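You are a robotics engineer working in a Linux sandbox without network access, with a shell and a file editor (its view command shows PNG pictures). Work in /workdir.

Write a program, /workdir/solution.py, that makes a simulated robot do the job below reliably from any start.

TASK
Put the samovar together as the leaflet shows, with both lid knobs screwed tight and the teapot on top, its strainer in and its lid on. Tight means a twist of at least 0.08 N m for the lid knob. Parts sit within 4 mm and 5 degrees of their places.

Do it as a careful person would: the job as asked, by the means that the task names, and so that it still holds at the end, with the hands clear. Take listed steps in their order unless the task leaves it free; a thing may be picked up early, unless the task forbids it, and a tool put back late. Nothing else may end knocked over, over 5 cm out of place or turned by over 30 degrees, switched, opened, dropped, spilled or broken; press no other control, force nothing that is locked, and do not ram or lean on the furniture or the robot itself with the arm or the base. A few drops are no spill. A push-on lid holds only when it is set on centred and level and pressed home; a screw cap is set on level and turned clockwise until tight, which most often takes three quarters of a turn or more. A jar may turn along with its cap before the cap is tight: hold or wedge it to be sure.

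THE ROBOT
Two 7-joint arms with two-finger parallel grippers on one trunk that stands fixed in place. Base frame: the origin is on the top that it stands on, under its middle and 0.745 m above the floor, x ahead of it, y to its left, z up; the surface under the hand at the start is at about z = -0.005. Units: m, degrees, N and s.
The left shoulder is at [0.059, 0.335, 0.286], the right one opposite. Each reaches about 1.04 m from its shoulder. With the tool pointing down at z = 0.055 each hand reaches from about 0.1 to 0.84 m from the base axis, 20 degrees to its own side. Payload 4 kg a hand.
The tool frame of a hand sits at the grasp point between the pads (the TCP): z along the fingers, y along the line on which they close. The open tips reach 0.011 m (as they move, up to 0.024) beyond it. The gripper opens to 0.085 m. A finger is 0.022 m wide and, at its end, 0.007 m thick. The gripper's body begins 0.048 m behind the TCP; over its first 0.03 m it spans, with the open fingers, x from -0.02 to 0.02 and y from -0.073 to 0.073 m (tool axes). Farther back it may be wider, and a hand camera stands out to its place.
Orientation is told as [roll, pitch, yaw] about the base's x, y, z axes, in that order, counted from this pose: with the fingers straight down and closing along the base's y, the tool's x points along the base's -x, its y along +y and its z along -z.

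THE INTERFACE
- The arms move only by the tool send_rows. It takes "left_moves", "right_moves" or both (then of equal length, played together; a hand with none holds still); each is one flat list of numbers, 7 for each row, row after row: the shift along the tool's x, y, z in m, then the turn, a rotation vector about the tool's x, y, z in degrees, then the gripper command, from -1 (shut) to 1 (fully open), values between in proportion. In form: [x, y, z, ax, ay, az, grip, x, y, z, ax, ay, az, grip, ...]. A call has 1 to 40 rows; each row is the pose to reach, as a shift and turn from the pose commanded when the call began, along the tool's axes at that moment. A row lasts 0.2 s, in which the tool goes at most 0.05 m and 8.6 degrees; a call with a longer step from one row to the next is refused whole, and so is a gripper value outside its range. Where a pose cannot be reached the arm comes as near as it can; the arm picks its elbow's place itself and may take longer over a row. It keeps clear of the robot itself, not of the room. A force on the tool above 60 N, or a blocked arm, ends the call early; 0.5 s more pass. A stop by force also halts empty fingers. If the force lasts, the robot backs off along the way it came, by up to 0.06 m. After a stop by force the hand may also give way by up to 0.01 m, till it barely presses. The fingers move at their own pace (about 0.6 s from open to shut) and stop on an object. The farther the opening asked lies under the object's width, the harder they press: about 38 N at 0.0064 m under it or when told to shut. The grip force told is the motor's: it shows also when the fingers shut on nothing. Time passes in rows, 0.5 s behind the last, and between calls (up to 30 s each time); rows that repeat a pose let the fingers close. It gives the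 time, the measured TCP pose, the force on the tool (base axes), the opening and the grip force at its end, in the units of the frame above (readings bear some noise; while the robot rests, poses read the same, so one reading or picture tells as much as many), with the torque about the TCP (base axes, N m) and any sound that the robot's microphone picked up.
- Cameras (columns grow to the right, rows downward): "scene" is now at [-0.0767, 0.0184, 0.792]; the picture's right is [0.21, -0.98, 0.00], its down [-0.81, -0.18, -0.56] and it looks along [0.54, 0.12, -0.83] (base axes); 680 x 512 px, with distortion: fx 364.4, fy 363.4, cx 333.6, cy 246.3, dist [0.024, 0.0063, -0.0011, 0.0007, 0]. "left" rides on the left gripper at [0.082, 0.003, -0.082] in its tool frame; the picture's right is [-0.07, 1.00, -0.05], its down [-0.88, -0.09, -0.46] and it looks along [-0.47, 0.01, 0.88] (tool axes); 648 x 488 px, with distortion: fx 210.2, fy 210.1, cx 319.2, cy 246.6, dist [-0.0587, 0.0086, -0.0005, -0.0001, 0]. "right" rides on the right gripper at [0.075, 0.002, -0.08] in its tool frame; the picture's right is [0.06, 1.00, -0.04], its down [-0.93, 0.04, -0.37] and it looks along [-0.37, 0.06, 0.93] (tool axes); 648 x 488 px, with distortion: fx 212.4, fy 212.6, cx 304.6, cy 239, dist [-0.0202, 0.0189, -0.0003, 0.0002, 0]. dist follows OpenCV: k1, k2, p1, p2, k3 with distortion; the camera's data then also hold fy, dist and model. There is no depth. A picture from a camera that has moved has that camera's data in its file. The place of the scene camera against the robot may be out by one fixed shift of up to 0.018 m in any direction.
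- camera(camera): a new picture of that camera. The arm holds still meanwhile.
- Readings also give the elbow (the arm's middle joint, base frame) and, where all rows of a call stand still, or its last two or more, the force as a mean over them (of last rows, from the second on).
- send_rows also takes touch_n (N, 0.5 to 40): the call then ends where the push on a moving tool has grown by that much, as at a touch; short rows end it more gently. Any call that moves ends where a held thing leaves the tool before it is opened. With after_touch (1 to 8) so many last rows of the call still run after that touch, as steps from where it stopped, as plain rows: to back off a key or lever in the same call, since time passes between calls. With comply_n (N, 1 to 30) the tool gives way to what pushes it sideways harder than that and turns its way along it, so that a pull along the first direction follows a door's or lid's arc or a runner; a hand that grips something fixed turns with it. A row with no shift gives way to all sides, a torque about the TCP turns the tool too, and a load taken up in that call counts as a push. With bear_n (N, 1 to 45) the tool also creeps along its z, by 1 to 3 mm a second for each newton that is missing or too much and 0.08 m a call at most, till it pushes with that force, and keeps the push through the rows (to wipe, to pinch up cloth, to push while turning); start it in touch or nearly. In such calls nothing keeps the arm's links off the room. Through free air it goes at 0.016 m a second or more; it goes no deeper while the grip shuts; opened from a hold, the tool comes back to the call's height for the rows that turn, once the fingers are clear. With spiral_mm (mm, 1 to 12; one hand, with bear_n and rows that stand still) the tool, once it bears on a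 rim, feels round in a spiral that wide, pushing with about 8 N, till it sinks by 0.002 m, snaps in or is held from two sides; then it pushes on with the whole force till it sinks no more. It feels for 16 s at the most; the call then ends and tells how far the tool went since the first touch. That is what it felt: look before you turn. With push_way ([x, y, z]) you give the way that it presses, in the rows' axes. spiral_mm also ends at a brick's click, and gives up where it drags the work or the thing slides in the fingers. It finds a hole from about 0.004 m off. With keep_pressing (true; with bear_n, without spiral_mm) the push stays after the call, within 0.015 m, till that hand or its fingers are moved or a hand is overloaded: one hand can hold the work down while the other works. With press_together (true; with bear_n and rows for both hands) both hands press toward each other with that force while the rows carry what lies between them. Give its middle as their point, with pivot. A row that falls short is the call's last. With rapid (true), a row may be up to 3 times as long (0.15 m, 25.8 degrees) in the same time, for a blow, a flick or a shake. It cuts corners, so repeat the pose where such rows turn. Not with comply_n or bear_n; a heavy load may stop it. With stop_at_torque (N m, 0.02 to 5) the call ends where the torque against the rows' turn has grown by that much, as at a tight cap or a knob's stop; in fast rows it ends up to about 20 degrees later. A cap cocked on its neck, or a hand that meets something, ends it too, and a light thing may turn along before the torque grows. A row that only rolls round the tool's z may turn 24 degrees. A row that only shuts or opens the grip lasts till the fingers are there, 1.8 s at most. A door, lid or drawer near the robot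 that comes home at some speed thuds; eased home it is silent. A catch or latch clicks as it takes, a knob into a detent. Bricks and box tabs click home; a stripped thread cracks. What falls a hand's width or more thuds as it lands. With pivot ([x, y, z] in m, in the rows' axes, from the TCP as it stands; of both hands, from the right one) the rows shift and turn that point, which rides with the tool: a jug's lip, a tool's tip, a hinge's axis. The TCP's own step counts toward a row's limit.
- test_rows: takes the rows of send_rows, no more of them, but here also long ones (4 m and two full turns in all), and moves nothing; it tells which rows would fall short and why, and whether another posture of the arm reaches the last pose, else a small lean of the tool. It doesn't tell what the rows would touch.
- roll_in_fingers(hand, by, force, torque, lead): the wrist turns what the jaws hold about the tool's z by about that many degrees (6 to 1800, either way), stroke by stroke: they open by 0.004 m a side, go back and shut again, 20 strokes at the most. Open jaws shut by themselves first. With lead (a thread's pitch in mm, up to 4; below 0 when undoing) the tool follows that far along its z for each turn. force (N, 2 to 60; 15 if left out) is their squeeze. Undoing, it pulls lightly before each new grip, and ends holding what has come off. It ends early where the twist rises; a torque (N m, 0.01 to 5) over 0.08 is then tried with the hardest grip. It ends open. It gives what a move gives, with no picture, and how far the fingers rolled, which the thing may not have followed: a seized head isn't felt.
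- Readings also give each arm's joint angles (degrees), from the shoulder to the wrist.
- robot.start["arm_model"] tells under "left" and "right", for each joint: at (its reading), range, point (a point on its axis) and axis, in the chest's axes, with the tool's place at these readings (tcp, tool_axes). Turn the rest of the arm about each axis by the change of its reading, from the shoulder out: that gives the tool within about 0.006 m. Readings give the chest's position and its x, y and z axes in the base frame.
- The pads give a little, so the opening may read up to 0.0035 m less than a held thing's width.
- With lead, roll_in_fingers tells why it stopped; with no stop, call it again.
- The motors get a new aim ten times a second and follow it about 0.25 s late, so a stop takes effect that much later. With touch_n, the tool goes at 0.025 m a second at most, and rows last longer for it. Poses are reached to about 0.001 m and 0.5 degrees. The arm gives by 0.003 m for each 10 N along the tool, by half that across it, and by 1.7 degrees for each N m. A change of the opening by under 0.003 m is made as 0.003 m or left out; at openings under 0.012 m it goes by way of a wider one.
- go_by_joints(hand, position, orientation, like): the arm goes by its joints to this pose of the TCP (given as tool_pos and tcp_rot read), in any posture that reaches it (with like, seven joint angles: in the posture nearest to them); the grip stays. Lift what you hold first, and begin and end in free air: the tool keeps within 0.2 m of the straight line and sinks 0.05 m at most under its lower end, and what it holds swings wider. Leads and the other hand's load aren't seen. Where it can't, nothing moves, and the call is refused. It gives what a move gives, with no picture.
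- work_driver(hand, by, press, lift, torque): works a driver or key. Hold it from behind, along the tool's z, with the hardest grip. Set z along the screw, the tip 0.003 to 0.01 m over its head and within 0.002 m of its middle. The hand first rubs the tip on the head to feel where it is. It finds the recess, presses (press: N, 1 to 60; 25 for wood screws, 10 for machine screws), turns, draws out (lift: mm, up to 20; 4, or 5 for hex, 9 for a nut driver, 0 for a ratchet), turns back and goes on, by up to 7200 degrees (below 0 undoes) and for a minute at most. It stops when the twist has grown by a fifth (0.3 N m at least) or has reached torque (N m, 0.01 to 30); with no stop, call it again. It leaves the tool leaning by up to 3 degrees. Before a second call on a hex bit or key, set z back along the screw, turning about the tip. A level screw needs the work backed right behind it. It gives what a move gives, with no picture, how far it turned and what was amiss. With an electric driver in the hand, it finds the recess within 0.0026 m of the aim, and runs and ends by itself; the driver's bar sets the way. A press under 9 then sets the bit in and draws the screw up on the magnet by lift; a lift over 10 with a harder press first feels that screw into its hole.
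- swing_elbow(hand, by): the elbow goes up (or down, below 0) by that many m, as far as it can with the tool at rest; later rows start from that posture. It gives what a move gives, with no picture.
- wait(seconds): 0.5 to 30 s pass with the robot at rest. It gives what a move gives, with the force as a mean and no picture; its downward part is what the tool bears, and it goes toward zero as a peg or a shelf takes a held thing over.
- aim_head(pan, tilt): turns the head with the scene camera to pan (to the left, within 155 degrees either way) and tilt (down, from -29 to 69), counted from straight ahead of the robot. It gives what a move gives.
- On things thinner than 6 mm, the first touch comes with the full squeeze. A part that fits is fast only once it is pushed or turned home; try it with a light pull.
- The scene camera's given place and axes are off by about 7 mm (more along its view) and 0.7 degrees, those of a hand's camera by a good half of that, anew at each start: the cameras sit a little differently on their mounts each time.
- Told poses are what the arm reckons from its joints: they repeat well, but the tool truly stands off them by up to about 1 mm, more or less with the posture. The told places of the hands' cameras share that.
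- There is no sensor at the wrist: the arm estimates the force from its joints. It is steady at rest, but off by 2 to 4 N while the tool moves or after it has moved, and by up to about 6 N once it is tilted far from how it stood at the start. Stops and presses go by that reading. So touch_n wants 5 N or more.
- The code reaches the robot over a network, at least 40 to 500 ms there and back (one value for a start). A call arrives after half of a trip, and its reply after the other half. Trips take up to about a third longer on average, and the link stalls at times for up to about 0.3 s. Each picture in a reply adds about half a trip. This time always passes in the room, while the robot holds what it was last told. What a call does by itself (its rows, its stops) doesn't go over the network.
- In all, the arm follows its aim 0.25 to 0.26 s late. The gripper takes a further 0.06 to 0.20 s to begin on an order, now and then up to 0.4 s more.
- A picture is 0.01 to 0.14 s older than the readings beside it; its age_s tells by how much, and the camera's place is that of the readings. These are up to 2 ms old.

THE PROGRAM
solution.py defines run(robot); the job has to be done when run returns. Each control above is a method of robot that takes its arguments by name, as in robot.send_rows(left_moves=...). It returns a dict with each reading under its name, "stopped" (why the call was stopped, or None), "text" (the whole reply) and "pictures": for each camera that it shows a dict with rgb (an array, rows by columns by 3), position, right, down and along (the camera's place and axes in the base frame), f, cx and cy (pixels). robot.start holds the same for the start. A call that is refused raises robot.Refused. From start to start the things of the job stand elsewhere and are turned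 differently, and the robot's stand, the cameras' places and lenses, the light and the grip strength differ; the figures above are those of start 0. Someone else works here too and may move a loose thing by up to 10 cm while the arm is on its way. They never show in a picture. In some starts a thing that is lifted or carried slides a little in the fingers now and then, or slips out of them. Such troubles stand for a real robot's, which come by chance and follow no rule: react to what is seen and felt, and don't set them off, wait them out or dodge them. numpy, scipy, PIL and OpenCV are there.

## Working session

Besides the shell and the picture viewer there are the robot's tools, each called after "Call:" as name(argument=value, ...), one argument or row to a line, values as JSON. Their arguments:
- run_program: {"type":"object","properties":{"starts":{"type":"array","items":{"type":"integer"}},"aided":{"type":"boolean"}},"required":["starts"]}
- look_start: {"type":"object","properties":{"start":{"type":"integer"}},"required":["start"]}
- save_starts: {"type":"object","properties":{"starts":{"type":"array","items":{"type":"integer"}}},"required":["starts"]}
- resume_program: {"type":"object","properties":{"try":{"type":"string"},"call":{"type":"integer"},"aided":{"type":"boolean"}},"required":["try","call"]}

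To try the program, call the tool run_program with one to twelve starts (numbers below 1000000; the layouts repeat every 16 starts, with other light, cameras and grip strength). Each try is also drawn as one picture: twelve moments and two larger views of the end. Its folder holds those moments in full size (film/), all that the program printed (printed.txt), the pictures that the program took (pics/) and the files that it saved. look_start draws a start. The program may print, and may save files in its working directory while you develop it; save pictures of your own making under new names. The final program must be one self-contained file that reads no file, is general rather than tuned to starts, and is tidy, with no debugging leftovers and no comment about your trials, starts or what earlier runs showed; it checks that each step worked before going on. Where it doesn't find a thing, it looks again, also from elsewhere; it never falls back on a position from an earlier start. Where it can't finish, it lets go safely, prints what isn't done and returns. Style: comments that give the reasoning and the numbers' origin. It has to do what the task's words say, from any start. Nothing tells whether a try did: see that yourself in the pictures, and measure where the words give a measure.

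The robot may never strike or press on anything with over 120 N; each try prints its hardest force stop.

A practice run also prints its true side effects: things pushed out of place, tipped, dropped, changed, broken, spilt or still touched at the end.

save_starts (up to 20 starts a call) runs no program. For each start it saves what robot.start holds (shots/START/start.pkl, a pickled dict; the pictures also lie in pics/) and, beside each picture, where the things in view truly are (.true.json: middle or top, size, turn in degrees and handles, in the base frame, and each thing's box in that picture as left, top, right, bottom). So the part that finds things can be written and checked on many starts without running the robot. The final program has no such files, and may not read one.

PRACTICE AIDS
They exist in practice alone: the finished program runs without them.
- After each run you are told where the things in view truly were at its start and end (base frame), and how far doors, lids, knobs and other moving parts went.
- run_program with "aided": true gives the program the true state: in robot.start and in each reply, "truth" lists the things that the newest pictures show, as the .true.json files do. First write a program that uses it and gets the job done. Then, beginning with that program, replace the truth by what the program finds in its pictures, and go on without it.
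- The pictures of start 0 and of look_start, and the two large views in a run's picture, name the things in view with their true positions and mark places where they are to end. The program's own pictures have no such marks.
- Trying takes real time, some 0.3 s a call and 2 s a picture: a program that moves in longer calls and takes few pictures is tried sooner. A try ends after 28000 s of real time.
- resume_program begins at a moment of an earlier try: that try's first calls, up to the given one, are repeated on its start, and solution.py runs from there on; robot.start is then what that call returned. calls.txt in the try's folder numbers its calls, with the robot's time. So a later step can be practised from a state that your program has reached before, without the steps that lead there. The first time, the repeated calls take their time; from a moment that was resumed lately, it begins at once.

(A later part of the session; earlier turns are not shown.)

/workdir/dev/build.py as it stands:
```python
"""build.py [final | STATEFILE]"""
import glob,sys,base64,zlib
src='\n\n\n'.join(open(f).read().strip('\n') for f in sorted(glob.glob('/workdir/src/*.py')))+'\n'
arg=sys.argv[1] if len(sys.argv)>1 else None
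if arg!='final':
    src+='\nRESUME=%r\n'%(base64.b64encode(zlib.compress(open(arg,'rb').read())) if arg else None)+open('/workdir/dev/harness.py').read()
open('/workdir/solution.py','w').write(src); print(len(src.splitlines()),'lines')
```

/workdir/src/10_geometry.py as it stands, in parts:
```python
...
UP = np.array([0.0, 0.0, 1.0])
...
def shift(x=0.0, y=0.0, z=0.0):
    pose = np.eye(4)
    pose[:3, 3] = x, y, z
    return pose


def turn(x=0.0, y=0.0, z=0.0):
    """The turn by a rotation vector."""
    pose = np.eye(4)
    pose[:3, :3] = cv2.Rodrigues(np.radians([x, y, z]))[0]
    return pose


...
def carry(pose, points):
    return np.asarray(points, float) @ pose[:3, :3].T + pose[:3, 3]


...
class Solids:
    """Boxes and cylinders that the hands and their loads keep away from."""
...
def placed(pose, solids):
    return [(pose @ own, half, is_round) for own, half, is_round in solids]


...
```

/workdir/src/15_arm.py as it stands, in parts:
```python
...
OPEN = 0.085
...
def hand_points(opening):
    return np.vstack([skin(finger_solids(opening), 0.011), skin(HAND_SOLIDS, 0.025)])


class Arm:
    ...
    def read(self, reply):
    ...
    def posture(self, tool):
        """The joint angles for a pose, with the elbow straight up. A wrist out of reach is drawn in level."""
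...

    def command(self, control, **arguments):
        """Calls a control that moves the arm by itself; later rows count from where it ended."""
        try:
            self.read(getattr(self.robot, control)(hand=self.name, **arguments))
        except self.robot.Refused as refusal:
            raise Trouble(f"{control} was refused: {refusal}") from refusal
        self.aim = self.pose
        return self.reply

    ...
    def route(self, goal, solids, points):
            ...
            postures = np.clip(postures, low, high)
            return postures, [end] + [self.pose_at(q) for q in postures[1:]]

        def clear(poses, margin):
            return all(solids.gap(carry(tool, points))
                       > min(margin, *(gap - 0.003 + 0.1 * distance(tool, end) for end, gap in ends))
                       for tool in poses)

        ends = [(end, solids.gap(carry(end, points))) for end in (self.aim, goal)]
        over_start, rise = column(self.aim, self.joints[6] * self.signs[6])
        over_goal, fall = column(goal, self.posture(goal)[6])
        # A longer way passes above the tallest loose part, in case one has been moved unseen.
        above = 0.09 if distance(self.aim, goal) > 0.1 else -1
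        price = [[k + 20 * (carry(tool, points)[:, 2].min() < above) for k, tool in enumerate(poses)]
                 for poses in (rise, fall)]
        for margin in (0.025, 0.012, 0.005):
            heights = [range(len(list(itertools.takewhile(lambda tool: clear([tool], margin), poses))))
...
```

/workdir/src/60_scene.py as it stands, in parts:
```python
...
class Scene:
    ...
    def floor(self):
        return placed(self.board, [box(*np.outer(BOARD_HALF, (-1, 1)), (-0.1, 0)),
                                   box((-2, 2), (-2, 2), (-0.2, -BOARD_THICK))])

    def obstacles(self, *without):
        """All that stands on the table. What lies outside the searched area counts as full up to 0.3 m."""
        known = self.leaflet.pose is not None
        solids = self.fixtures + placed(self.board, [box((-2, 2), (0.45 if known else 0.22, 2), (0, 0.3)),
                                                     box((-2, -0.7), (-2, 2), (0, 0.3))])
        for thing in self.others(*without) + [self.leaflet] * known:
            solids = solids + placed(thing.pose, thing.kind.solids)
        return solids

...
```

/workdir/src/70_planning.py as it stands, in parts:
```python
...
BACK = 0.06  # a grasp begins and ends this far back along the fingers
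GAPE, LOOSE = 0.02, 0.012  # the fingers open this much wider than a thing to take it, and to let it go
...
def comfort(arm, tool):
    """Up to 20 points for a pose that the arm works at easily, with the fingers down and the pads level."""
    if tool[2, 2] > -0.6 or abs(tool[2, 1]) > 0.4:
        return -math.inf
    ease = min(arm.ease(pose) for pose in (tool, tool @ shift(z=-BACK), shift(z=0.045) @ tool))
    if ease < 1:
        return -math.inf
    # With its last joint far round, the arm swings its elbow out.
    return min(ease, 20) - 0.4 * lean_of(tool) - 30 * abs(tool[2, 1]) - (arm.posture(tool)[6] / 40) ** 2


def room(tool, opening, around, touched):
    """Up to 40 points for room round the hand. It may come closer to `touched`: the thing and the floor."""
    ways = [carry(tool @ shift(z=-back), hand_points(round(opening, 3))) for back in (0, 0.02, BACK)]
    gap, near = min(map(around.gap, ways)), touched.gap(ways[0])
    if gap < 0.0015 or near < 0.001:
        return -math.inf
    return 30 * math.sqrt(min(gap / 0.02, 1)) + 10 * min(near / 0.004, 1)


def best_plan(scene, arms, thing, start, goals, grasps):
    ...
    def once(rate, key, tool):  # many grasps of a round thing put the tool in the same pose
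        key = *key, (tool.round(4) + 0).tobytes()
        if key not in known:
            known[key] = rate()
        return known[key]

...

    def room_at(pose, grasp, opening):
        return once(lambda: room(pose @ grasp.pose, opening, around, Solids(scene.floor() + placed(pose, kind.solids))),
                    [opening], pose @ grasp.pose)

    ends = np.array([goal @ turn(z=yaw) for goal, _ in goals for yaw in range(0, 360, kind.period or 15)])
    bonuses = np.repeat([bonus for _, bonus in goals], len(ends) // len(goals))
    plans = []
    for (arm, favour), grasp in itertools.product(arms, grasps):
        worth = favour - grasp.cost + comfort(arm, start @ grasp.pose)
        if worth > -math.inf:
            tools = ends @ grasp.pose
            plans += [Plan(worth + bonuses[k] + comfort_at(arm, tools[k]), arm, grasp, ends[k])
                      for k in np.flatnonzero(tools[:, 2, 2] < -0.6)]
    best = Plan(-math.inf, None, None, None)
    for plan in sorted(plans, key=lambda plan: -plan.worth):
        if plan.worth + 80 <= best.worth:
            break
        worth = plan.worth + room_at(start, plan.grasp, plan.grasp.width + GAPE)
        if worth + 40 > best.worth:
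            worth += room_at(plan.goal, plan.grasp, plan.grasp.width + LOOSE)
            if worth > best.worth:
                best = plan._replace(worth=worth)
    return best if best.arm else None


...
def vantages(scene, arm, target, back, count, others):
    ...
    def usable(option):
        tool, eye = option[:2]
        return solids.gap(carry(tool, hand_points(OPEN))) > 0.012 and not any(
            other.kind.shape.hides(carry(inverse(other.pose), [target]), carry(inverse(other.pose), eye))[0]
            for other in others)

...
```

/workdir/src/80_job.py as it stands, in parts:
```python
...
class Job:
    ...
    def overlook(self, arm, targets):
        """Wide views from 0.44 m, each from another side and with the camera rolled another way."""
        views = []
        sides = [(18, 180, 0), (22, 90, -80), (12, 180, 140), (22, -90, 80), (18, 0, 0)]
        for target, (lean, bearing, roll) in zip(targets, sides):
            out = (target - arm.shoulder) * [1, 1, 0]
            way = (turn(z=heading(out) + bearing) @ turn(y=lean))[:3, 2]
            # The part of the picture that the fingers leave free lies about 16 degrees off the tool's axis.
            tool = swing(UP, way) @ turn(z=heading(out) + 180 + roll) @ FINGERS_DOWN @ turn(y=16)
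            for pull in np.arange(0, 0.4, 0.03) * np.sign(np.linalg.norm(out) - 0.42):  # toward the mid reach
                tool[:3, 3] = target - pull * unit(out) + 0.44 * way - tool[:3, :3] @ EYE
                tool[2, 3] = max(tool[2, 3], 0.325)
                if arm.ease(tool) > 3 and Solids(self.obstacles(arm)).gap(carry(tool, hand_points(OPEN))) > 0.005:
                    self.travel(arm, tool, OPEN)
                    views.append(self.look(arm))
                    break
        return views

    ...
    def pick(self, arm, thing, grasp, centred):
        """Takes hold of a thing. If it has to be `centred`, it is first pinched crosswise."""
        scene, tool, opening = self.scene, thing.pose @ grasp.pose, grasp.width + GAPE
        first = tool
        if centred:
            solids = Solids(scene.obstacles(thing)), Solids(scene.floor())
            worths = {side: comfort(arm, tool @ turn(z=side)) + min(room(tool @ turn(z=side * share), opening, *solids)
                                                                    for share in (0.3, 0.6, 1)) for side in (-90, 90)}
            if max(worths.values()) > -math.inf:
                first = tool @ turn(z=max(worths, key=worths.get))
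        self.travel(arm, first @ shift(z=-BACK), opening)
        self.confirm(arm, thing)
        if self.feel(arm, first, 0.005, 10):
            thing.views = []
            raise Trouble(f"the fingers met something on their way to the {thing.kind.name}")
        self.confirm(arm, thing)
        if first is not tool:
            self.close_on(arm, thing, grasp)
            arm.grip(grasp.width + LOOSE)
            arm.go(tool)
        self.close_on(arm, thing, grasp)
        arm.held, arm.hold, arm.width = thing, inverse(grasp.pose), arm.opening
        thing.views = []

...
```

```bash
cd /workdir && python3 - <<'E'
s=open('src/15_arm.py').read()
s=s.replace('''    def command(self''','''    def gap(self, tool, points, solids):
        """How near the solids come to points on the hand, or to the underside of the arm's two long links."""
        gap = solids.gap(carry(tool, points))
        wrist = carry(tool, -self.hand * UP)
        if wrist[2] < 0.42:
            pan, lean = self.posture(tool)[:2]
            elbow = self.shoulder + self.upper * (turn(z=pan) @ turn(y=lean))[:3, 2]
            line = np.vstack([np.linspace((self.shoulder + elbow) / 2, elbow, 7), np.linspace(elbow, wrist, 9)])
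            underside = carry(turn(z=pan), [(0, -0.06, -0.03), (0, 0, -0.05), (0, 0.06, -0.03)])
            gap = min(gap, solids.gap((line[:, None] + underside).reshape(-1, 3)))
        return gap

    def command(self''')
s=s.replace("return all(solids.gap(carry(tool, points))","return all(self.gap(tool, points, solids)").replace("(end, solids.gap(carry(end, points)))","(end, self.gap(end, points, solids))")
open('src/15_arm.py','w').write(s)
s=open('src/70_planning.py').read()
s=s.replace("def room(tool, opening","def room(arm, tool, opening").replace("""    ways = [carry(tool @ shift(z=-back), hand_points(round(opening, 3))) for back in (0, 0.02, BACK)]
    gap, near = min(map(around.gap, ways)), touched.gap(ways[0])
""","""    points = hand_points(round(opening, 3))
    gap = min(arm.gap(tool @ shift(z=-back), points, around) for back in (0, 0.02, BACK))
    near = touched.gap(carry(tool, points))
""")
s=s.replace("""    def room_at(pose, grasp, opening):
        return once(lambda: room(pose @ grasp.pose, opening, around, Solids(scene.floor() + placed(pose, kind.solids))),
                    [opening], pose @ grasp.pose)
""","""    def room_at(pose, plan, wider):
        tool, opening = pose @ plan.grasp.pose, plan.grasp.width + wider
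        return once(lambda: room(plan.arm, tool, opening, around, Solids(scene.floor() + placed(pose, kind.solids))),
                    [plan.arm, opening], tool)
""").replace("room_at(start, plan.grasp, plan.grasp.width + GAPE)","room_at(start, plan, GAPE)").replace("room_at(plan.goal, plan.grasp, plan.grasp.width + LOOSE)","room_at(plan.goal, plan, LOOSE)")
s=s.replace("tool[2, 2] > -0.6 or","tool[2, 2] > -STEEP or").replace("tools[:, 2, 2] < -0.6","tools[:, 2, 2] < -STEEP").replace("\nPlan = ","STEEP = math.cos(math.radians(62))  # the hand leans no further from the vertical\n\nPlan = ")
s=s.replace("solids.gap(carry(tool, hand_points(OPEN))) > 0.012","arm.gap(tool, hand_points(OPEN), solids) > 0.012")
open('src/70_planning.py','w').write(s)
s=open('src/80_job.py').read()
s=s.replace("min(room(tool @","min(room(arm, tool @").replace("Solids(self.obstacles(arm)).gap(carry(tool, hand_points(OPEN)))","arm.gap(tool, hand_points(OPEN), Solids(self.obstacles(arm)))")
open('src/80_job.py','w').write(s)
s=open('src/60_scene.py').read()
s=s.replace("2), (0, 0.3))","2), (0, 0.25))").replace("up to 0.3 m","up to 0.25 m")
open('src/60_scene.py','w').write(s)
E
export OMP_NUM_THREADS=1 OPENBLAS_NUM_THREADS=1; (timeout 550 python3 dev/dry.py 1 > tmp/o1.txt 2>&1 &  timeout 550 python3 dev/dry.py 14 > tmp/o2.txt 2>&1; wait); cat tmp/o1.txt tmp/o2.txt; python3 dev/build.py; (nohup python3 dev/dry.py 0 2 3 4 5 6 7 8 9 10 11 12 13 15 > tmp/dry.txt 2>&1 &)
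```

```text
1 669s cpu55 11v tape:r1/0w lidd:r0/0 lidb:r0/90 lidb:r45/45 lidb:r0/0 lidb:r0/90 lidb:r45/45 lidb:r0/0 cron:r0/0 teat:r0/0 strr:r15/15 tead:r0/0
14 668s cpu42 11v tape:l0/0w lidd:r0/0 lidb:l45/135 lidb:r45/45 lidb:r0/0 lidb:l30/60 lidb:l0/0 cron:r0/0 teat:r0/0 strr:r15/15 tead:r15/15
1698 lines
```

Call:
run_program(
  starts=[14,1],
  aided=true,
)

```text
start 14: the program ran to its end; ended at 860 s after 314 calls; force stops 0; side effects: none; picture: runs/020_start14/film.png
truly, at the start (base frame, m): tap handle middle [0.588, 0.079, 0.035], turned -134.0 degrees; samovar lid middle [0.547, -0.178, 0.021], turned 95.0 degrees; samovar crown middle [0.252, 0.196, 0.028], turned 56.0 degrees; dotted teapot middle [0.161, 0.109, 0.039], turned -47.0 degrees; tea strainer middle [0.738, -0.11, 0.022], turned -179.0 degrees; teapot lid middle [0.19, 0.314, 0.017], turned -145.0 degrees; lid knob middle [0.472, 0.167, 0.015], turned 4.0 degrees; lid knob middle [0.555, 0.103, 0.015], turned -164.0 degrees; samovar body middle [0.399, 0.019, 0.083], turned 139.0 degrees; wooden block middle [0.405, 0.185, 0.013], turned -131.0 degrees; blue board middle [0.415, 0.037, -0.002], turned 139.0 degrees; samovar leaflet middle [0.461, -0.414, 0.127], turned 147.0 degrees
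truly, at the end (base frame, m): tap handle middle [0.456, 0.084, 0.107], turned -42.0 degrees; samovar lid middle [0.376, -0.008, 0.174], turned 135.0 degrees; samovar crown middle [0.377, -0.008, 0.191], turned -8.0 degrees; dotted teapot middle [0.376, -0.007, 0.236], turned 139.0 degrees; tea strainer middle [0.377, -0.007, 0.261], turned -148.0 degrees; teapot lid middle [0.376, -0.006, 0.288], turned -180.0 degrees; lid knob middle [0.332, 0.036, 0.181], turned 44.0 degrees; lid knob middle [0.42, -0.052, 0.181], turned 63.0 degrees; gherkin middle [0.037, -0.556, 0.161], turned -91.0 degrees; samovar leaflet middle [0.461, -0.414, 0.127], turned 147.0 degrees; open gherkin jar middle [0.017, -0.551, 0.173], turned -131.0 degrees; gherkin middle [0.021, -0.531, 0.163], turned -51.0 degrees; gherkin middle [0.013, -0.572, 0.16], turned -131.0 degrees; gherkin middle [-0.003, -0.547, 0.164], turned -11.0 degrees

start 1: the program ran to its end; ended at 871 s after 362 calls; force stops 0; side effects: none; picture: runs/020_start1/film.png
truly, at the start (base frame, m): tap handle middle [0.472, 0.164, 0.037], turned 127.0 degrees; samovar lid middle [0.673, -0.271, 0.023], turned 28.0 degrees; samovar crown middle [0.364, 0.186, 0.03], turned 39.0 degrees; dotted teapot middle [0.157, 0.07, 0.041], turned -39.0 degrees; tea strainer middle [0.793, -0.129, 0.024], turned -155.0 degrees; teapot lid middle [0.193, 0.224, 0.019], turned -59.0 degrees; lid knob middle [0.6, 0.012, 0.017], turned 59.0 degrees; lid knob middle [0.519, 0.113, 0.017], turned 87.0 degrees; samovar body middle [0.43, -0.04, 0.085], turned 140.0 degrees; blue board middle [0.445, -0.022, 0.0], turned 140.0 degrees; samovar leaflet middle [0.41, -0.475, 0.128], turned 147.0 degrees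; wooden block middle [0.431, 0.126, 0.015], turned -130.0 degrees
truly, at the end (base frame, m): tap handle middle [0.486, 0.026, 0.109], turned 140.0 degrees; samovar lid middle [0.407, -0.068, 0.176], turned 136.0 degrees; samovar crown middle [0.408, -0.068, 0.193], turned -39.0 degrees; dotted teapot middle [0.408, -0.068, 0.238], turned 142.0 degrees; tea strainer middle [0.408, -0.068, 0.263], turned -128.0 degrees; teapot lid middle [0.408, -0.067, 0.29], turned -38.0 degrees; lid knob middle [0.452, -0.111, 0.183], turned -157.0 degrees; lid knob middle [0.362, -0.025, 0.183], turned -146.0 degrees; gherkin middle [0.082, -0.623, 0.163], turned -90.0 degrees; samovar leaflet middle [0.41, -0.475, 0.128], turned 147.0 degrees; gherkin middle [0.065, -0.599, 0.165], turned -50.0 degrees; open gherkin jar middle [0.062, -0.619, 0.175], turned -130.0 degrees; gherkin middle [0.041, -0.615, 0.166], turned -10.0 degrees
```

```bash
cd /workdir; ls runs | tail; cat tmp/dry.txt | tail -80; wc -l src/*.py dev/*.py
```

```text
016_start8
016_start9
017_start12
017_start13
017_start14
017_start15
018_start11
019_start11
020_start1
020_start14
0 640s cpu52 11v tape:r1/0w lidd:r0/0 lidb:r0/90 lidb:r30/60 lidb:r0/0 lidb:r15/105 lidb:r30/60 lidb:r0/0 cron:r0/0 teat:r0/0 strr:r15/15 tead:r15/15
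2 668s cpu51 11v tape:r0/0w lidd:r1/0 lidb:r0/90 lidb:r45/45 lidb:r0/0 lidb:l21/90 lidb:l45/45 lidb:l0/0 cron:l0/0 teat:r1/0 strr:r1/0 tead:r18/45
3 672s cpu67 11v tape:r1/0w lidd:r0/0 lidb:r15/90 lidb:r45/45 lidb:r0/0 lidb:r15/105 lidb:l45/45 lidb:l0/0 cron:l0/0 teat:l0/0 strr:l0/0 tead:r15/15
4 629s cpu39 11v tape:r1/0w lidd:r0/0 lidb:r0/90 lidb:r30/60 lidb:r0/0 lidb:l45/45 lidb:l0/0 cron:l0/0 teat:r0/0 strr:r1/0 tead:r0/0
5 637s cpu41 11v tape:l0/0w lidd:r0/0 lidb:l30/60 lidb:l0/0 lidb:l0/90 lidb:l45/45 lidb:l0/0 cron:l0/0 teat:r0/0 strr:r0/0 tead:r15/15
6 621s cpu24 11v tape:r0/0w lidd:r0/0 lidb:l30/60 lidb:l0/0 lidb:l45/45 lidb:l0/0 cron:r0/0 teat:r1/0 strr:r15/15 tead:r0/0
7 635s cpu38 11v tape:l1/0w lidd:l10/10 lidb:l0/90 lidb:l45/45 lidb:l0/0 lidb:l45/45 lidb:l0/0 cron:r0/0 teat:r8/8 strr:r15/15 tead:l15/15
8 650s cpu38 11v tape:l30/30w lidd:l10/10 lidb:l30/60 lidb:l0/0 lidb:l0/90 lidb:l45/45 lidb:l0/0 cron:r0/0 teat:r8/8 strr:l29/30 tead:r15/15
9 627s cpu26 11v tape:r1/0w lidd:r0/0 lidb:r45/45 lidb:r0/0 lidb:r45/45 lidb:r0/0 cron:r0/0 teat:r0/0 strr:r15/15 tead:r0/0
10 645s cpu49 11v tape:r0/0w lidd:r0/0 lidb:r0/90 lidb:r30/60 lidb:r0/0 lidb:r0/90 lidb:r30/60 lidb:r0/0 cron:r0/0 teat:r0/0 strr:r0/0 tead:r0/0
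11 447s cpu32 11v tape:r0/0w lidd:r0/0 <no hand can take the lid knob where it lies> lidb:r30/60 lidb:r0/0 cron:r1/0 teat:r1/0 strr:r15/15 tead:r0/0
12 619s cpu26 11v tape:l0/0w lidd:r0/0 lidb:l60/30 lidb:l0/0 lidb:r30/60 lidb:r0/0 cron:r0/0 teat:r0/0 strr:r15/15 tead:r15/15
13 662s cpu53 11v tape:l1/0w lidd:r0/0 lidb:r15/105 lidb:r30/60 lidb:r0/0 lidb:r0/90 lidb:l30/60 lidb:l0/0 cron:r0/0 teat:r0/0 strr:r0/0 tead:r0/0
15 627s cpu40 11v tape:r0/0w lidd:r0/0 lidb:l45/45 lidb:l0/0 lidb:r0/90 lidb:r45/45 lidb:r0/0 cron:r0/0 teat:r7/8 strr:r1/0 tead:r0/0
   165 src/10_geometry.py
   211 src/15_arm.py
    87 src/20_shapes.py
   137 src/25_parts.py
   239 src/40_views.py
   124 src/50_finding.py
   118 src/60_scene.py
   123 src/70_planning.py
   397 src/80_job.py
    81 dev/base.py
     7 dev/build.py
    35 dev/dry.py
    19 dev/e1.py
    39 dev/e2.py
    47 dev/e3.py
    65 dev/e4.py
    77 dev/e5.py
    30 dev/e6.py
    32 dev/e7.py
     8 dev/e8.py
    24 dev/fake.py
    87 dev/harness.py
    17 dev/kin_test.py
    41 dev/lab.py
    59 dev/mfit.py
    20 dev/models.py
    29 dev/tmp_parts.py
    42 dev/tools.py
  2360 total
```

```bash
cd /workdir; cat src/80_job.py
```

```text
# --------------------------------------------------------------------------------------
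# The job
# --------------------------------------------------------------------------------------

# base: what a part sits on. place: where its foot belongs in that one's frame. depth: how far it goes in or over.
# mate: the small feature that takes it, if there is one.
Seat = collections.namedtuple("Seat", "base place depth mate", defaults=[None])

PITCH = 0.001  # of the studs' thread
THREAD = 0.004  # a knob slips 7 mm over its stud, and is tight after this much more
STROKE = 110  # the last joint goes this far either way in a free stroke


def seats_of(scene):
    """The leaflet's steps, in its order."""
    return {scene.tap: Seat(scene.body, (0, -0.1213, 0.073), 0.02, SOCKET),
            scene.lid: Seat(scene.body, (0, 0, 0.153), 0.007),
            **{knob: Seat(scene.lid, (x, 0, 0.01), 0.012, stud) for knob, (x, stud) in zip(scene.knobs, STUDS)},
            scene.crown: Seat(scene.lid, (0, 0, 0.01), 0.026),
            scene.teapot: Seat(scene.crown, (0, 0, 0.034), 0.016),
            scene.strainer: Seat(scene.teapot, (0, 0, 0.042), 0.03),
            scene.teapot_lid: Seat(scene.strainer, (0, 0, 0.0315), 0.007)}


class Job:
    """Puts the samovar together."""

    def __init__(self, robot):
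        self.robot = robot
        self.arms = [Arm(robot, "left"), Arm(robot, "right")]
        self.mounts = dict.fromkeys(("left", "right", "scene"), shift())
        self.scene = None
        self.seats = {}  # by part, in the leaflet's order
        self.built = []  # the parts that are on the samovar
        self.busy = None  # the arm that is not parked
        self.studied = None  # the arm and the mate for which the samovar was last measured

    # ---- Moving and looking ----

    def obstacles(self, arm):
        other, = (other for other in self.arms if other is not arm)
        solids = placed(other.pose, HAND_SOLIDS + finger_solids(other.opening))
        if self.scene is None:
            return solids + self.fixtures() + [box((-2, 2), (-2, 2), (-0.1, 0.28))]
        return solids + self.scene.floor() + self.scene.obstacles(arm.held)

    def fixtures(self):
        """The robot's own arm bases, and the head's post with its foot."""
        solids = [box((-0.15, 0.02), (-0.06, 0.06), (-0.1, 1)), box((-0.15, 0.09), (-0.06, 0.06), (-0.1, 0.14))]
        for x, y, z in (arm.shoulder for arm in self.arms):
            solids += [cylinder(0.048, -0.1, z, x, y), cylinder(0.085, z - 0.09, z + 0.06, x, y),
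                       box((x - 0.057, x + 0.057), (y - 0.057, y + 0.057), (-0.1, 0.004))]
        return solids

    def travel(self, arm, goal, opening=None):
        """Moves one arm through free air; the other waits at its side."""
        if self.busy not in (None, arm):
            self.park(self.busy)
        self.busy = arm
        solids = Solids(self.obstacles(arm))
        if abs(wrap(arm.joints[0] * arm.signs[0] - arm.posture(arm.aim)[0])) > 60:
            # While the upper arm is near upright, the first and third joints can wind up against each other.
            q = np.clip(arm.posture(shift(z=max(0.42 - arm.aim[2, 3], 0)) @ arm.aim), JOINTS_LOW, JOINTS_HIGH)
            arm.travel(arm.pose_at(q), solids)
            arm.command("go_by_joints", position=arm.reply[arm.name + "_tool_pos"],
                        orientation=arm.reply[arm.name + "_tcp_rot"], like=(q * arm.signs).tolist())
        arm.travel(goal, solids, opening)

    def park(self, arm):
        side = np.sign(arm.shoulder[1])
        self.travel(arm, shift(0.36, 0.64 * side, 0.4) @ turn(z=180 + 45 * side) @ FINGERS_DOWN, OPEN)
        self.busy = None

    def look(self, arm=None):
        camera = arm.name if arm else "scene"
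        picture = self.robot.camera(camera=camera)["pictures"][camera]
        return View(camera, picture, self.mounts[camera], *((arm.pose, arm.opening) if arm else ()))

    def overlook(self, arm, targets):
        """Wide views from 0.44 m, each from another side and with the camera rolled another way."""
        views = []
        sides = [(18, 180, 0), (22, 90, -80), (12, 180, 140), (22, -90, 80), (18, 0, 0)]
        for target, (lean, bearing, roll) in zip(targets, sides):
            out = (target - arm.shoulder) * [1, 1, 0]
            way = (turn(z=heading(out) + bearing) @ turn(y=lean))[:3, 2]
            # The part of the picture that the fingers leave free lies about 16 degrees off the tool's axis.
            tool = swing(UP, way) @ turn(z=heading(out) + 180 + roll) @ FINGERS_DOWN @ turn(y=16)
            for pull in np.arange(0, 0.4, 0.03) * np.sign(np.linalg.norm(out) - 0.42):  # toward the mid reach
                tool[:3, 3] = target - pull * unit(out) + 0.44 * way - tool[:3, :3] @ EYE
                tool[2, 3] = max(tool[2, 3], 0.325)
                if arm.ease(tool) > 3 and arm.gap(tool, hand_points(OPEN), Solids(self.obstacles(arm))) > 0.005:
                    self.travel(arm, tool, OPEN)
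                    views.append(self.look(arm))
                    break
        return views

    def survey(self, board):
        """Views of the whole board from the head and from both hands."""
        views = []
        for arm in self.arms:
            views += self.overlook(arm, carry(board, np.outer([-0.25, -0.08, 0, 0.08, 0.25], [1, 0, 0])))
        self.park(self.arms[-1])
        return views + [self.look()]

    def get_bearings(self):
        """Finds the board, sets the cameras right by it, and finds the things."""
        for arm in self.arms:
            self.park(arm)
        for pan in (None, 0, 30, -30):
            if pan is not None:
                self.robot.aim_head(pan=pan, tilt=55)
            board = find_board(self.look())
            if board is None:
                continue
            views = self.survey(board)
            try:
                board, self.mounts = calibrate(views, board)
            except Trouble as trouble:
                print(f"Looking again: {trouble}.")
                continue
            scene = Scene(board, views, self.fixtures())
            scene.take_stock(views)
            if scene.body.pose is not None:
                break
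        else:
            raise Trouble("the board with the samovar's body was not found")
        self.scene, self.seats = scene, seats_of(scene)

    def seek(self, thing):
        """Looks for a missing thing: round where it was last, then everywhere."""
        scene = self.scene
        if thing.misses:
            last = thing.misses[-1] * [1, 1, 0]
            arm = min(self.arms, key=lambda arm: abs(np.linalg.norm(last - arm.shoulder) - 0.5) - 0.1 * (arm is self.busy))
            views = self.overlook(arm, [last] * 4) + [self.look()]
            if scene.search(thing, views, last, (0.2, 0.2), thing.misses[:-1]):
                return
        if not scene.search(thing, self.survey(scene.board), None, (0.68, 0.45), thing.misses[:-1]):
            raise Trouble(f"the {thing.kind.name} was not found")

    def close_views(self, arm, target, back, count, *without):
        views = []
        for tool in vantages(self.scene, arm, target, back, count, self.scene.others(*without)):
            self.travel(arm, tool, OPEN)
            views.append(self.look(arm))
        return views

    def study(self, thing, arm):
        """Measures a loose thing from close by, with the arm that is to take it: each arm errs in its own way."""
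        views = self.close_views(arm, thing.middle, 0.06 + 0.6 * thing.kind.radius, 2, thing)
        if not self.scene.pin_down(thing, views):
            raise thing.lost()
        thing.views = views

    def study_samovar(self, arm, part):
        """Measures all that is built, from round the seat of one part."""
        scene, seat = self.scene, self.seats[part]
        on = part in self.built
        target = self.due(part)[:3, 3] + UP * (2 * part.kind.middle[2] if on else seat.depth)
        back = 0.12 if seat.base is scene.body else 0.05 if seat.mate and not on else 0.07
        views = self.close_views(arm, target + 0.002 * UP, back, 3 if seat.mate and not on else 2, part)
        self.studied = None
        for thing in (scene.body, *self.built):
            self.refit(thing, views, thing is part)
        self.turn_lid_by_knobs()
        if seat.mate and not on:
            seat.base.pose = fit(views, seat.mate, seat.base.pose, shift(*target), MATE, scene.others(), 0.002)
        self.studied = arm, None if on else seat.mate

    def refit(self, thing, views, fresh):
        """Fits a part of the samovar again. One that has just been set on may sit askew."""
        kind, others, before = thing.kind, self.scene.others(thing), thing.pose
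        pose = levelled(before)
        if not fresh:
            pose[2, 3] = self.due(thing)[2, 3] if thing in self.seats else self.scene.board[2, 3]
        for reach in (0.008, 0.003):
            pose = fit(views, kind.shape, pose, shift(*carry(pose, kind.middle)), ASKEW if fresh else SEATED, others, reach)
        thing.pose, thing.views = pose, views
        if (fresh or kind is BODY) and likeness(views, kind.shape, pose, others) < 0.25:
            raise thing.lost()

    def turn_lid_by_knobs(self):
        """Once a knob is on, it shows the lid's turn better than the studs do."""
        lid = self.scene.lid
        ways = [(knob.middle - lid.middle) * self.seats[knob].place[0] for knob in self.scene.knobs if knob in self.built]
        if ways:
            lid.pose = lid.pose @ turn(z=wrap(heading(sum(ways)) - heading(lid.pose[:, 0])))

    # ---- Planning ----

    def due(self, part):
        """Where a part belongs: level on its base, and turned as the body is."""
        base, place = self.seats[part][:2]
        return shift(*carry(levelled(base.pose), place)) @ turn(z=heading(self.scene.body.pose[:, 0]))

    def misfit(self, part):
        """How far a part is from its place, in shares of the task's 4 mm and 5 degrees."""
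        off = inverse(self.due(part)) @ part.pose
        turned = wrap(heading(off[:, 0]), part.kind.period) if part.kind.period else 0
        return max(np.linalg.norm(carry(off, part.kind.middle) - part.kind.middle) / 0.004,
                   math.hypot(turned, tilt_of(off)) / 5)

    def next_move(self, part):
        """Plans a part's next move, and tells whether it ends on the samovar.

        A part that cannot go straight to its seat is first stood on the board; one that is upside down
        is laid on its side before that. The hand leans 45 degrees one way to take it and the other to leave it.
        """
        scene, kind = self.scene, part.kind
        arms = [(arm, 8 * (arm is self.busy)) for arm in self.arms]
        # A knob has to be held along its axis to be screwed on.
        grasps = [grasp for grasp in kind.grips if kind is not KNOB or lean_of(grasp.pose) < 1]
        goals, places = [(self.due(part), 0)], free_places(scene, self.arms, part)
        for rest in [rest for rest in kind.rests if tilt_of(rest) < 95] + [None]:
            plan = best_plan(scene, arms, part, part.pose, goals, grasps)
            if plan or rest is None:
                return plan, rest is kind.rests[0]
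            stops = [place @ turn(z=yaw) @ rest for place in places
                     for yaw in range(0, 360 if tilt_of(rest) > 5 else kind.period or 1, 45)]
            onward = [best_plan(scene, arms, part, stop, goals, grasps) for stop in stops]
            goals = [(stop, plan.worth) for stop, plan in zip(stops, onward) if plan]
            goals = sorted(goals, key=lambda goal: -goal[1])[:8]
            grasps, places = kind.grips, [shift(*goal[:2, 3], places[0][2, 3]) for goal, _ in goals[:2]]
            if not goals:
                return None, False

    # ---- Handling ----

    def feel(self, arm, tool, step, force):
        """Moves straight to a pose, or to the first touch on the way. Tells whether it touched."""
        stopped = arm.play(between(arm.aim, tool, step), touch_n=force)
        if stopped and "force" not in stopped:
            raise Trouble(f"the {arm.name} arm stopped: {stopped}")
        return bool(stopped)

    def confirm(self, arm, thing):
        """Makes sure with one more picture that a thing still lies where it was measured."""
        view, others = self.look(arm), self.scene.others(thing)
        pose = fit([view], thing.kind.shape, thing.pose, shift(*thing.middle), SEATED, others)
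        if np.linalg.norm(carry(pose, thing.kind.middle) - thing.middle) > 0.004 or likeness(
                [view], thing.kind.shape, pose, others) < 0.25:
            raise thing.lost()

    def close_on(self, arm, thing, grasp):
        arm.grip(0)
        if abs(arm.opening - grasp.width) > 0.0035:
            thing.views = []
            raise Trouble(f"the fingers shut to {arm.opening * 1000:.0f} mm on the {thing.kind.name}")

    def pick(self, arm, thing, grasp, centred):
        """Takes hold of a thing. If it has to be `centred`, it is first pinched crosswise."""
        scene, tool, opening = self.scene, thing.pose @ grasp.pose, grasp.width + GAPE
        first = tool
        if centred:
            solids = Solids(scene.obstacles(thing)), Solids(scene.floor())
            worths = {side: comfort(arm, tool @ turn(z=side)) + min(room(arm, tool @ turn(z=side * share), opening, *solids)
                                                                    for share in (0.3, 0.6, 1)) for side in (-90, 90)}
            if max(worths.values()) > -math.inf:
                first = tool @ turn(z=max(worths, key=worths.get))
        self.travel(arm, first @ shift(z=-BACK), opening)
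        self.confirm(arm, thing)
        if self.feel(arm, first, 0.005, 10):
            thing.views = []
            raise Trouble(f"the fingers met something on their way to the {thing.kind.name}")
        self.confirm(arm, thing)
        if first is not tool:
            self.close_on(arm, thing, grasp)
            arm.grip(grasp.width + LOOSE)
            arm.go(tool)
        self.close_on(arm, thing, grasp)
        arm.held, arm.hold, arm.width = thing, inverse(grasp.pose), arm.opening
        thing.views = []

    def check_hold(self, arm):
        """Sees how the thing now sits in the fingers."""
        view, thing = self.look(arm), arm.held
        pose = arm.pose @ arm.hold
        for reach in (0.006, 0.003):
            pose = fit([view], thing.kind.shape, pose, arm.pose @ shift(z=0.015), PINCHED, (), reach)
        if abs(arm.opening - arm.width) > 0.003 or likeness([view], thing.kind.shape, pose) < 0.25:
            raise Trouble(f"the {thing.kind.name} does not sit in the fingers as it should")
        arm.hold = inverse(arm.pose) @ pose

    def bring(self, arm, goal, height):
        """Lifts the held thing and brings it over a goal."""
        arm.go(shift(z=0.045) @ arm.aim, 0.012)
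        self.travel(arm, shift(z=height + 0.012) @ goal @ inverse(arm.hold))
        self.check_hold(arm)

    def lower(self, arm, goal, height):
        """Lowers the held thing from a height to its goal, by touch. Gives how far short of it it stopped."""
        tool = goal @ inverse(arm.hold)
        arm.go(shift(z=height + 0.003) @ tool, 0.003)
        tool = shift(*(arm.aim - arm.pose)[:2, 3]) @ tool  # friction keeps the arm up to 1 mm off its aim
        arm.go(shift(z=height + 0.002) @ tool)
        self.feel(arm, shift(z=-0.0015) @ tool, 0.002, 6)
        return (arm.pose @ arm.hold)[2, 3] - goal[2, 3]

    def let_go(self, arm):
        thing, arm.held = arm.held, None
        if thing:
            thing.pose = arm.pose @ arm.hold
        arm.grip(arm.width + LOOSE)
        arm.go(arm.aim @ shift(z=-BACK), 0.012)

    def set_down(self, arm, goal):
        """Sets the held thing down on the board."""
        thing = arm.held
        self.bring(arm, goal, 0.003)
        if self.lower(arm, goal, 0.003) > 0.005:
            raise Trouble(f"the {thing.kind.name} met something over the board")
        self.let_go(arm)
        thing.pose = goal

    def seat(self, arm, goal):
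        """Sets the held part on the samovar. Where it stops on a rim, it is lifted and tried a little aside."""
        part = arm.held
        depth = self.seats[part].depth
        if part.kind is KNOB:
            goal, depth = shift(z=THREAD) @ goal, depth - THREAD
        self.bring(arm, goal, depth)
        tries = [np.zeros(3), *circle(0.0009, 0, 6), *circle(0.0017, 0, 12)] if part.kind is KNOB else [np.zeros(3)]
        for aside in tries:
            if self.lower(arm, shift(*aside) @ goal, depth) < 0.0035:
                return
        raise Trouble(f"the {part.kind.name} does not go down to its seat")

    def screw(self, arm):
        """Screws down the knob that the hand has just set on its stud.

        Long free strokes take most of the thread. The wrist's own short ones feel the twist,
        and are asked for about twice the task's 0.08 N m, since the arm only estimates it.
        """
        knob, arm.held = arm.held, None
        middle = arm.aim @ turn(z=-arm.posture(arm.aim)[6])
        begin, left = arm.posture(arm.aim)[6], 0.85 * 360 * THREAD / PITCH
        while True:
            end = min(STROKE, begin + left)
            angles = np.linspace(begin, end, math.ceil(abs(end - begin) / 8.4) + 1)
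            stopped = arm.play([middle @ shift(z=PITCH * (angle - begin) / 360) @ turn(z=angle) for angle in angles],
                               stop_at_torque=0.3)
            middle, left = middle @ shift(z=PITCH * (end - begin) / 360), left - (end - begin)
            if stopped or left < 30:
                break
            arm.grip(arm.width + LOOSE)
            begin = -STROKE
            arm.play([middle @ turn(z=angle) for angle in np.linspace(end, begin, math.ceil((end - begin) / 8.4) + 1)])
            arm.grip(arm.width - 0.003)
        for _ in range(2):
            stopped = arm.command("roll_in_fingers", by=900, force=20, torque=0.16, lead=PITCH * 1000)["stopped"]
            if stopped:
                break
        knob.pose = self.due(knob)
        if "twist" not in (stopped or ""):
            raise Trouble(f"the knob did not come tight: {stopped}")

    # ---- The steps ----

    def advance(self, part):
        """Makes a part's next move. Tells whether it now sits well on the samovar."""
        if part.pose is None:
            self.seek(part)
        for _ in range(6):
            plan, last = self.next_move(part)
            arm = plan.arm if plan else min(self.arms, key=lambda arm: abs(np.linalg.norm(part.middle - arm.shoulder) - 0.5))
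            if plan and last and self.studied != (arm, self.seats[part].mate):
                self.study_samovar(arm, part)
            elif not part.views or plan and part.views[0].camera != arm.name:
                self.study(part, arm)
            else:
                break
        if not plan:
            part.views = []
            raise Trouble(f"no hand can take the {part.kind.name} where it lies")
        self.pick(arm, part, plan.grasp, last and part.kind is KNOB)
        if not last:
            self.set_down(arm, plan.goal)
            return False
        self.studied = None
        self.seat(arm, plan.goal)
        self.built.append(part)
        if part.kind is KNOB:
            self.screw(arm)
        self.let_go(arm)
        self.study_samovar(arm, part)
        return True

    def run(self):
        self.get_bearings()
        for part in self.seats:
            while part not in self.built:
                self.advance(part)
        self.park(self.busy)


def run(robot):
    Job(robot).run()
```

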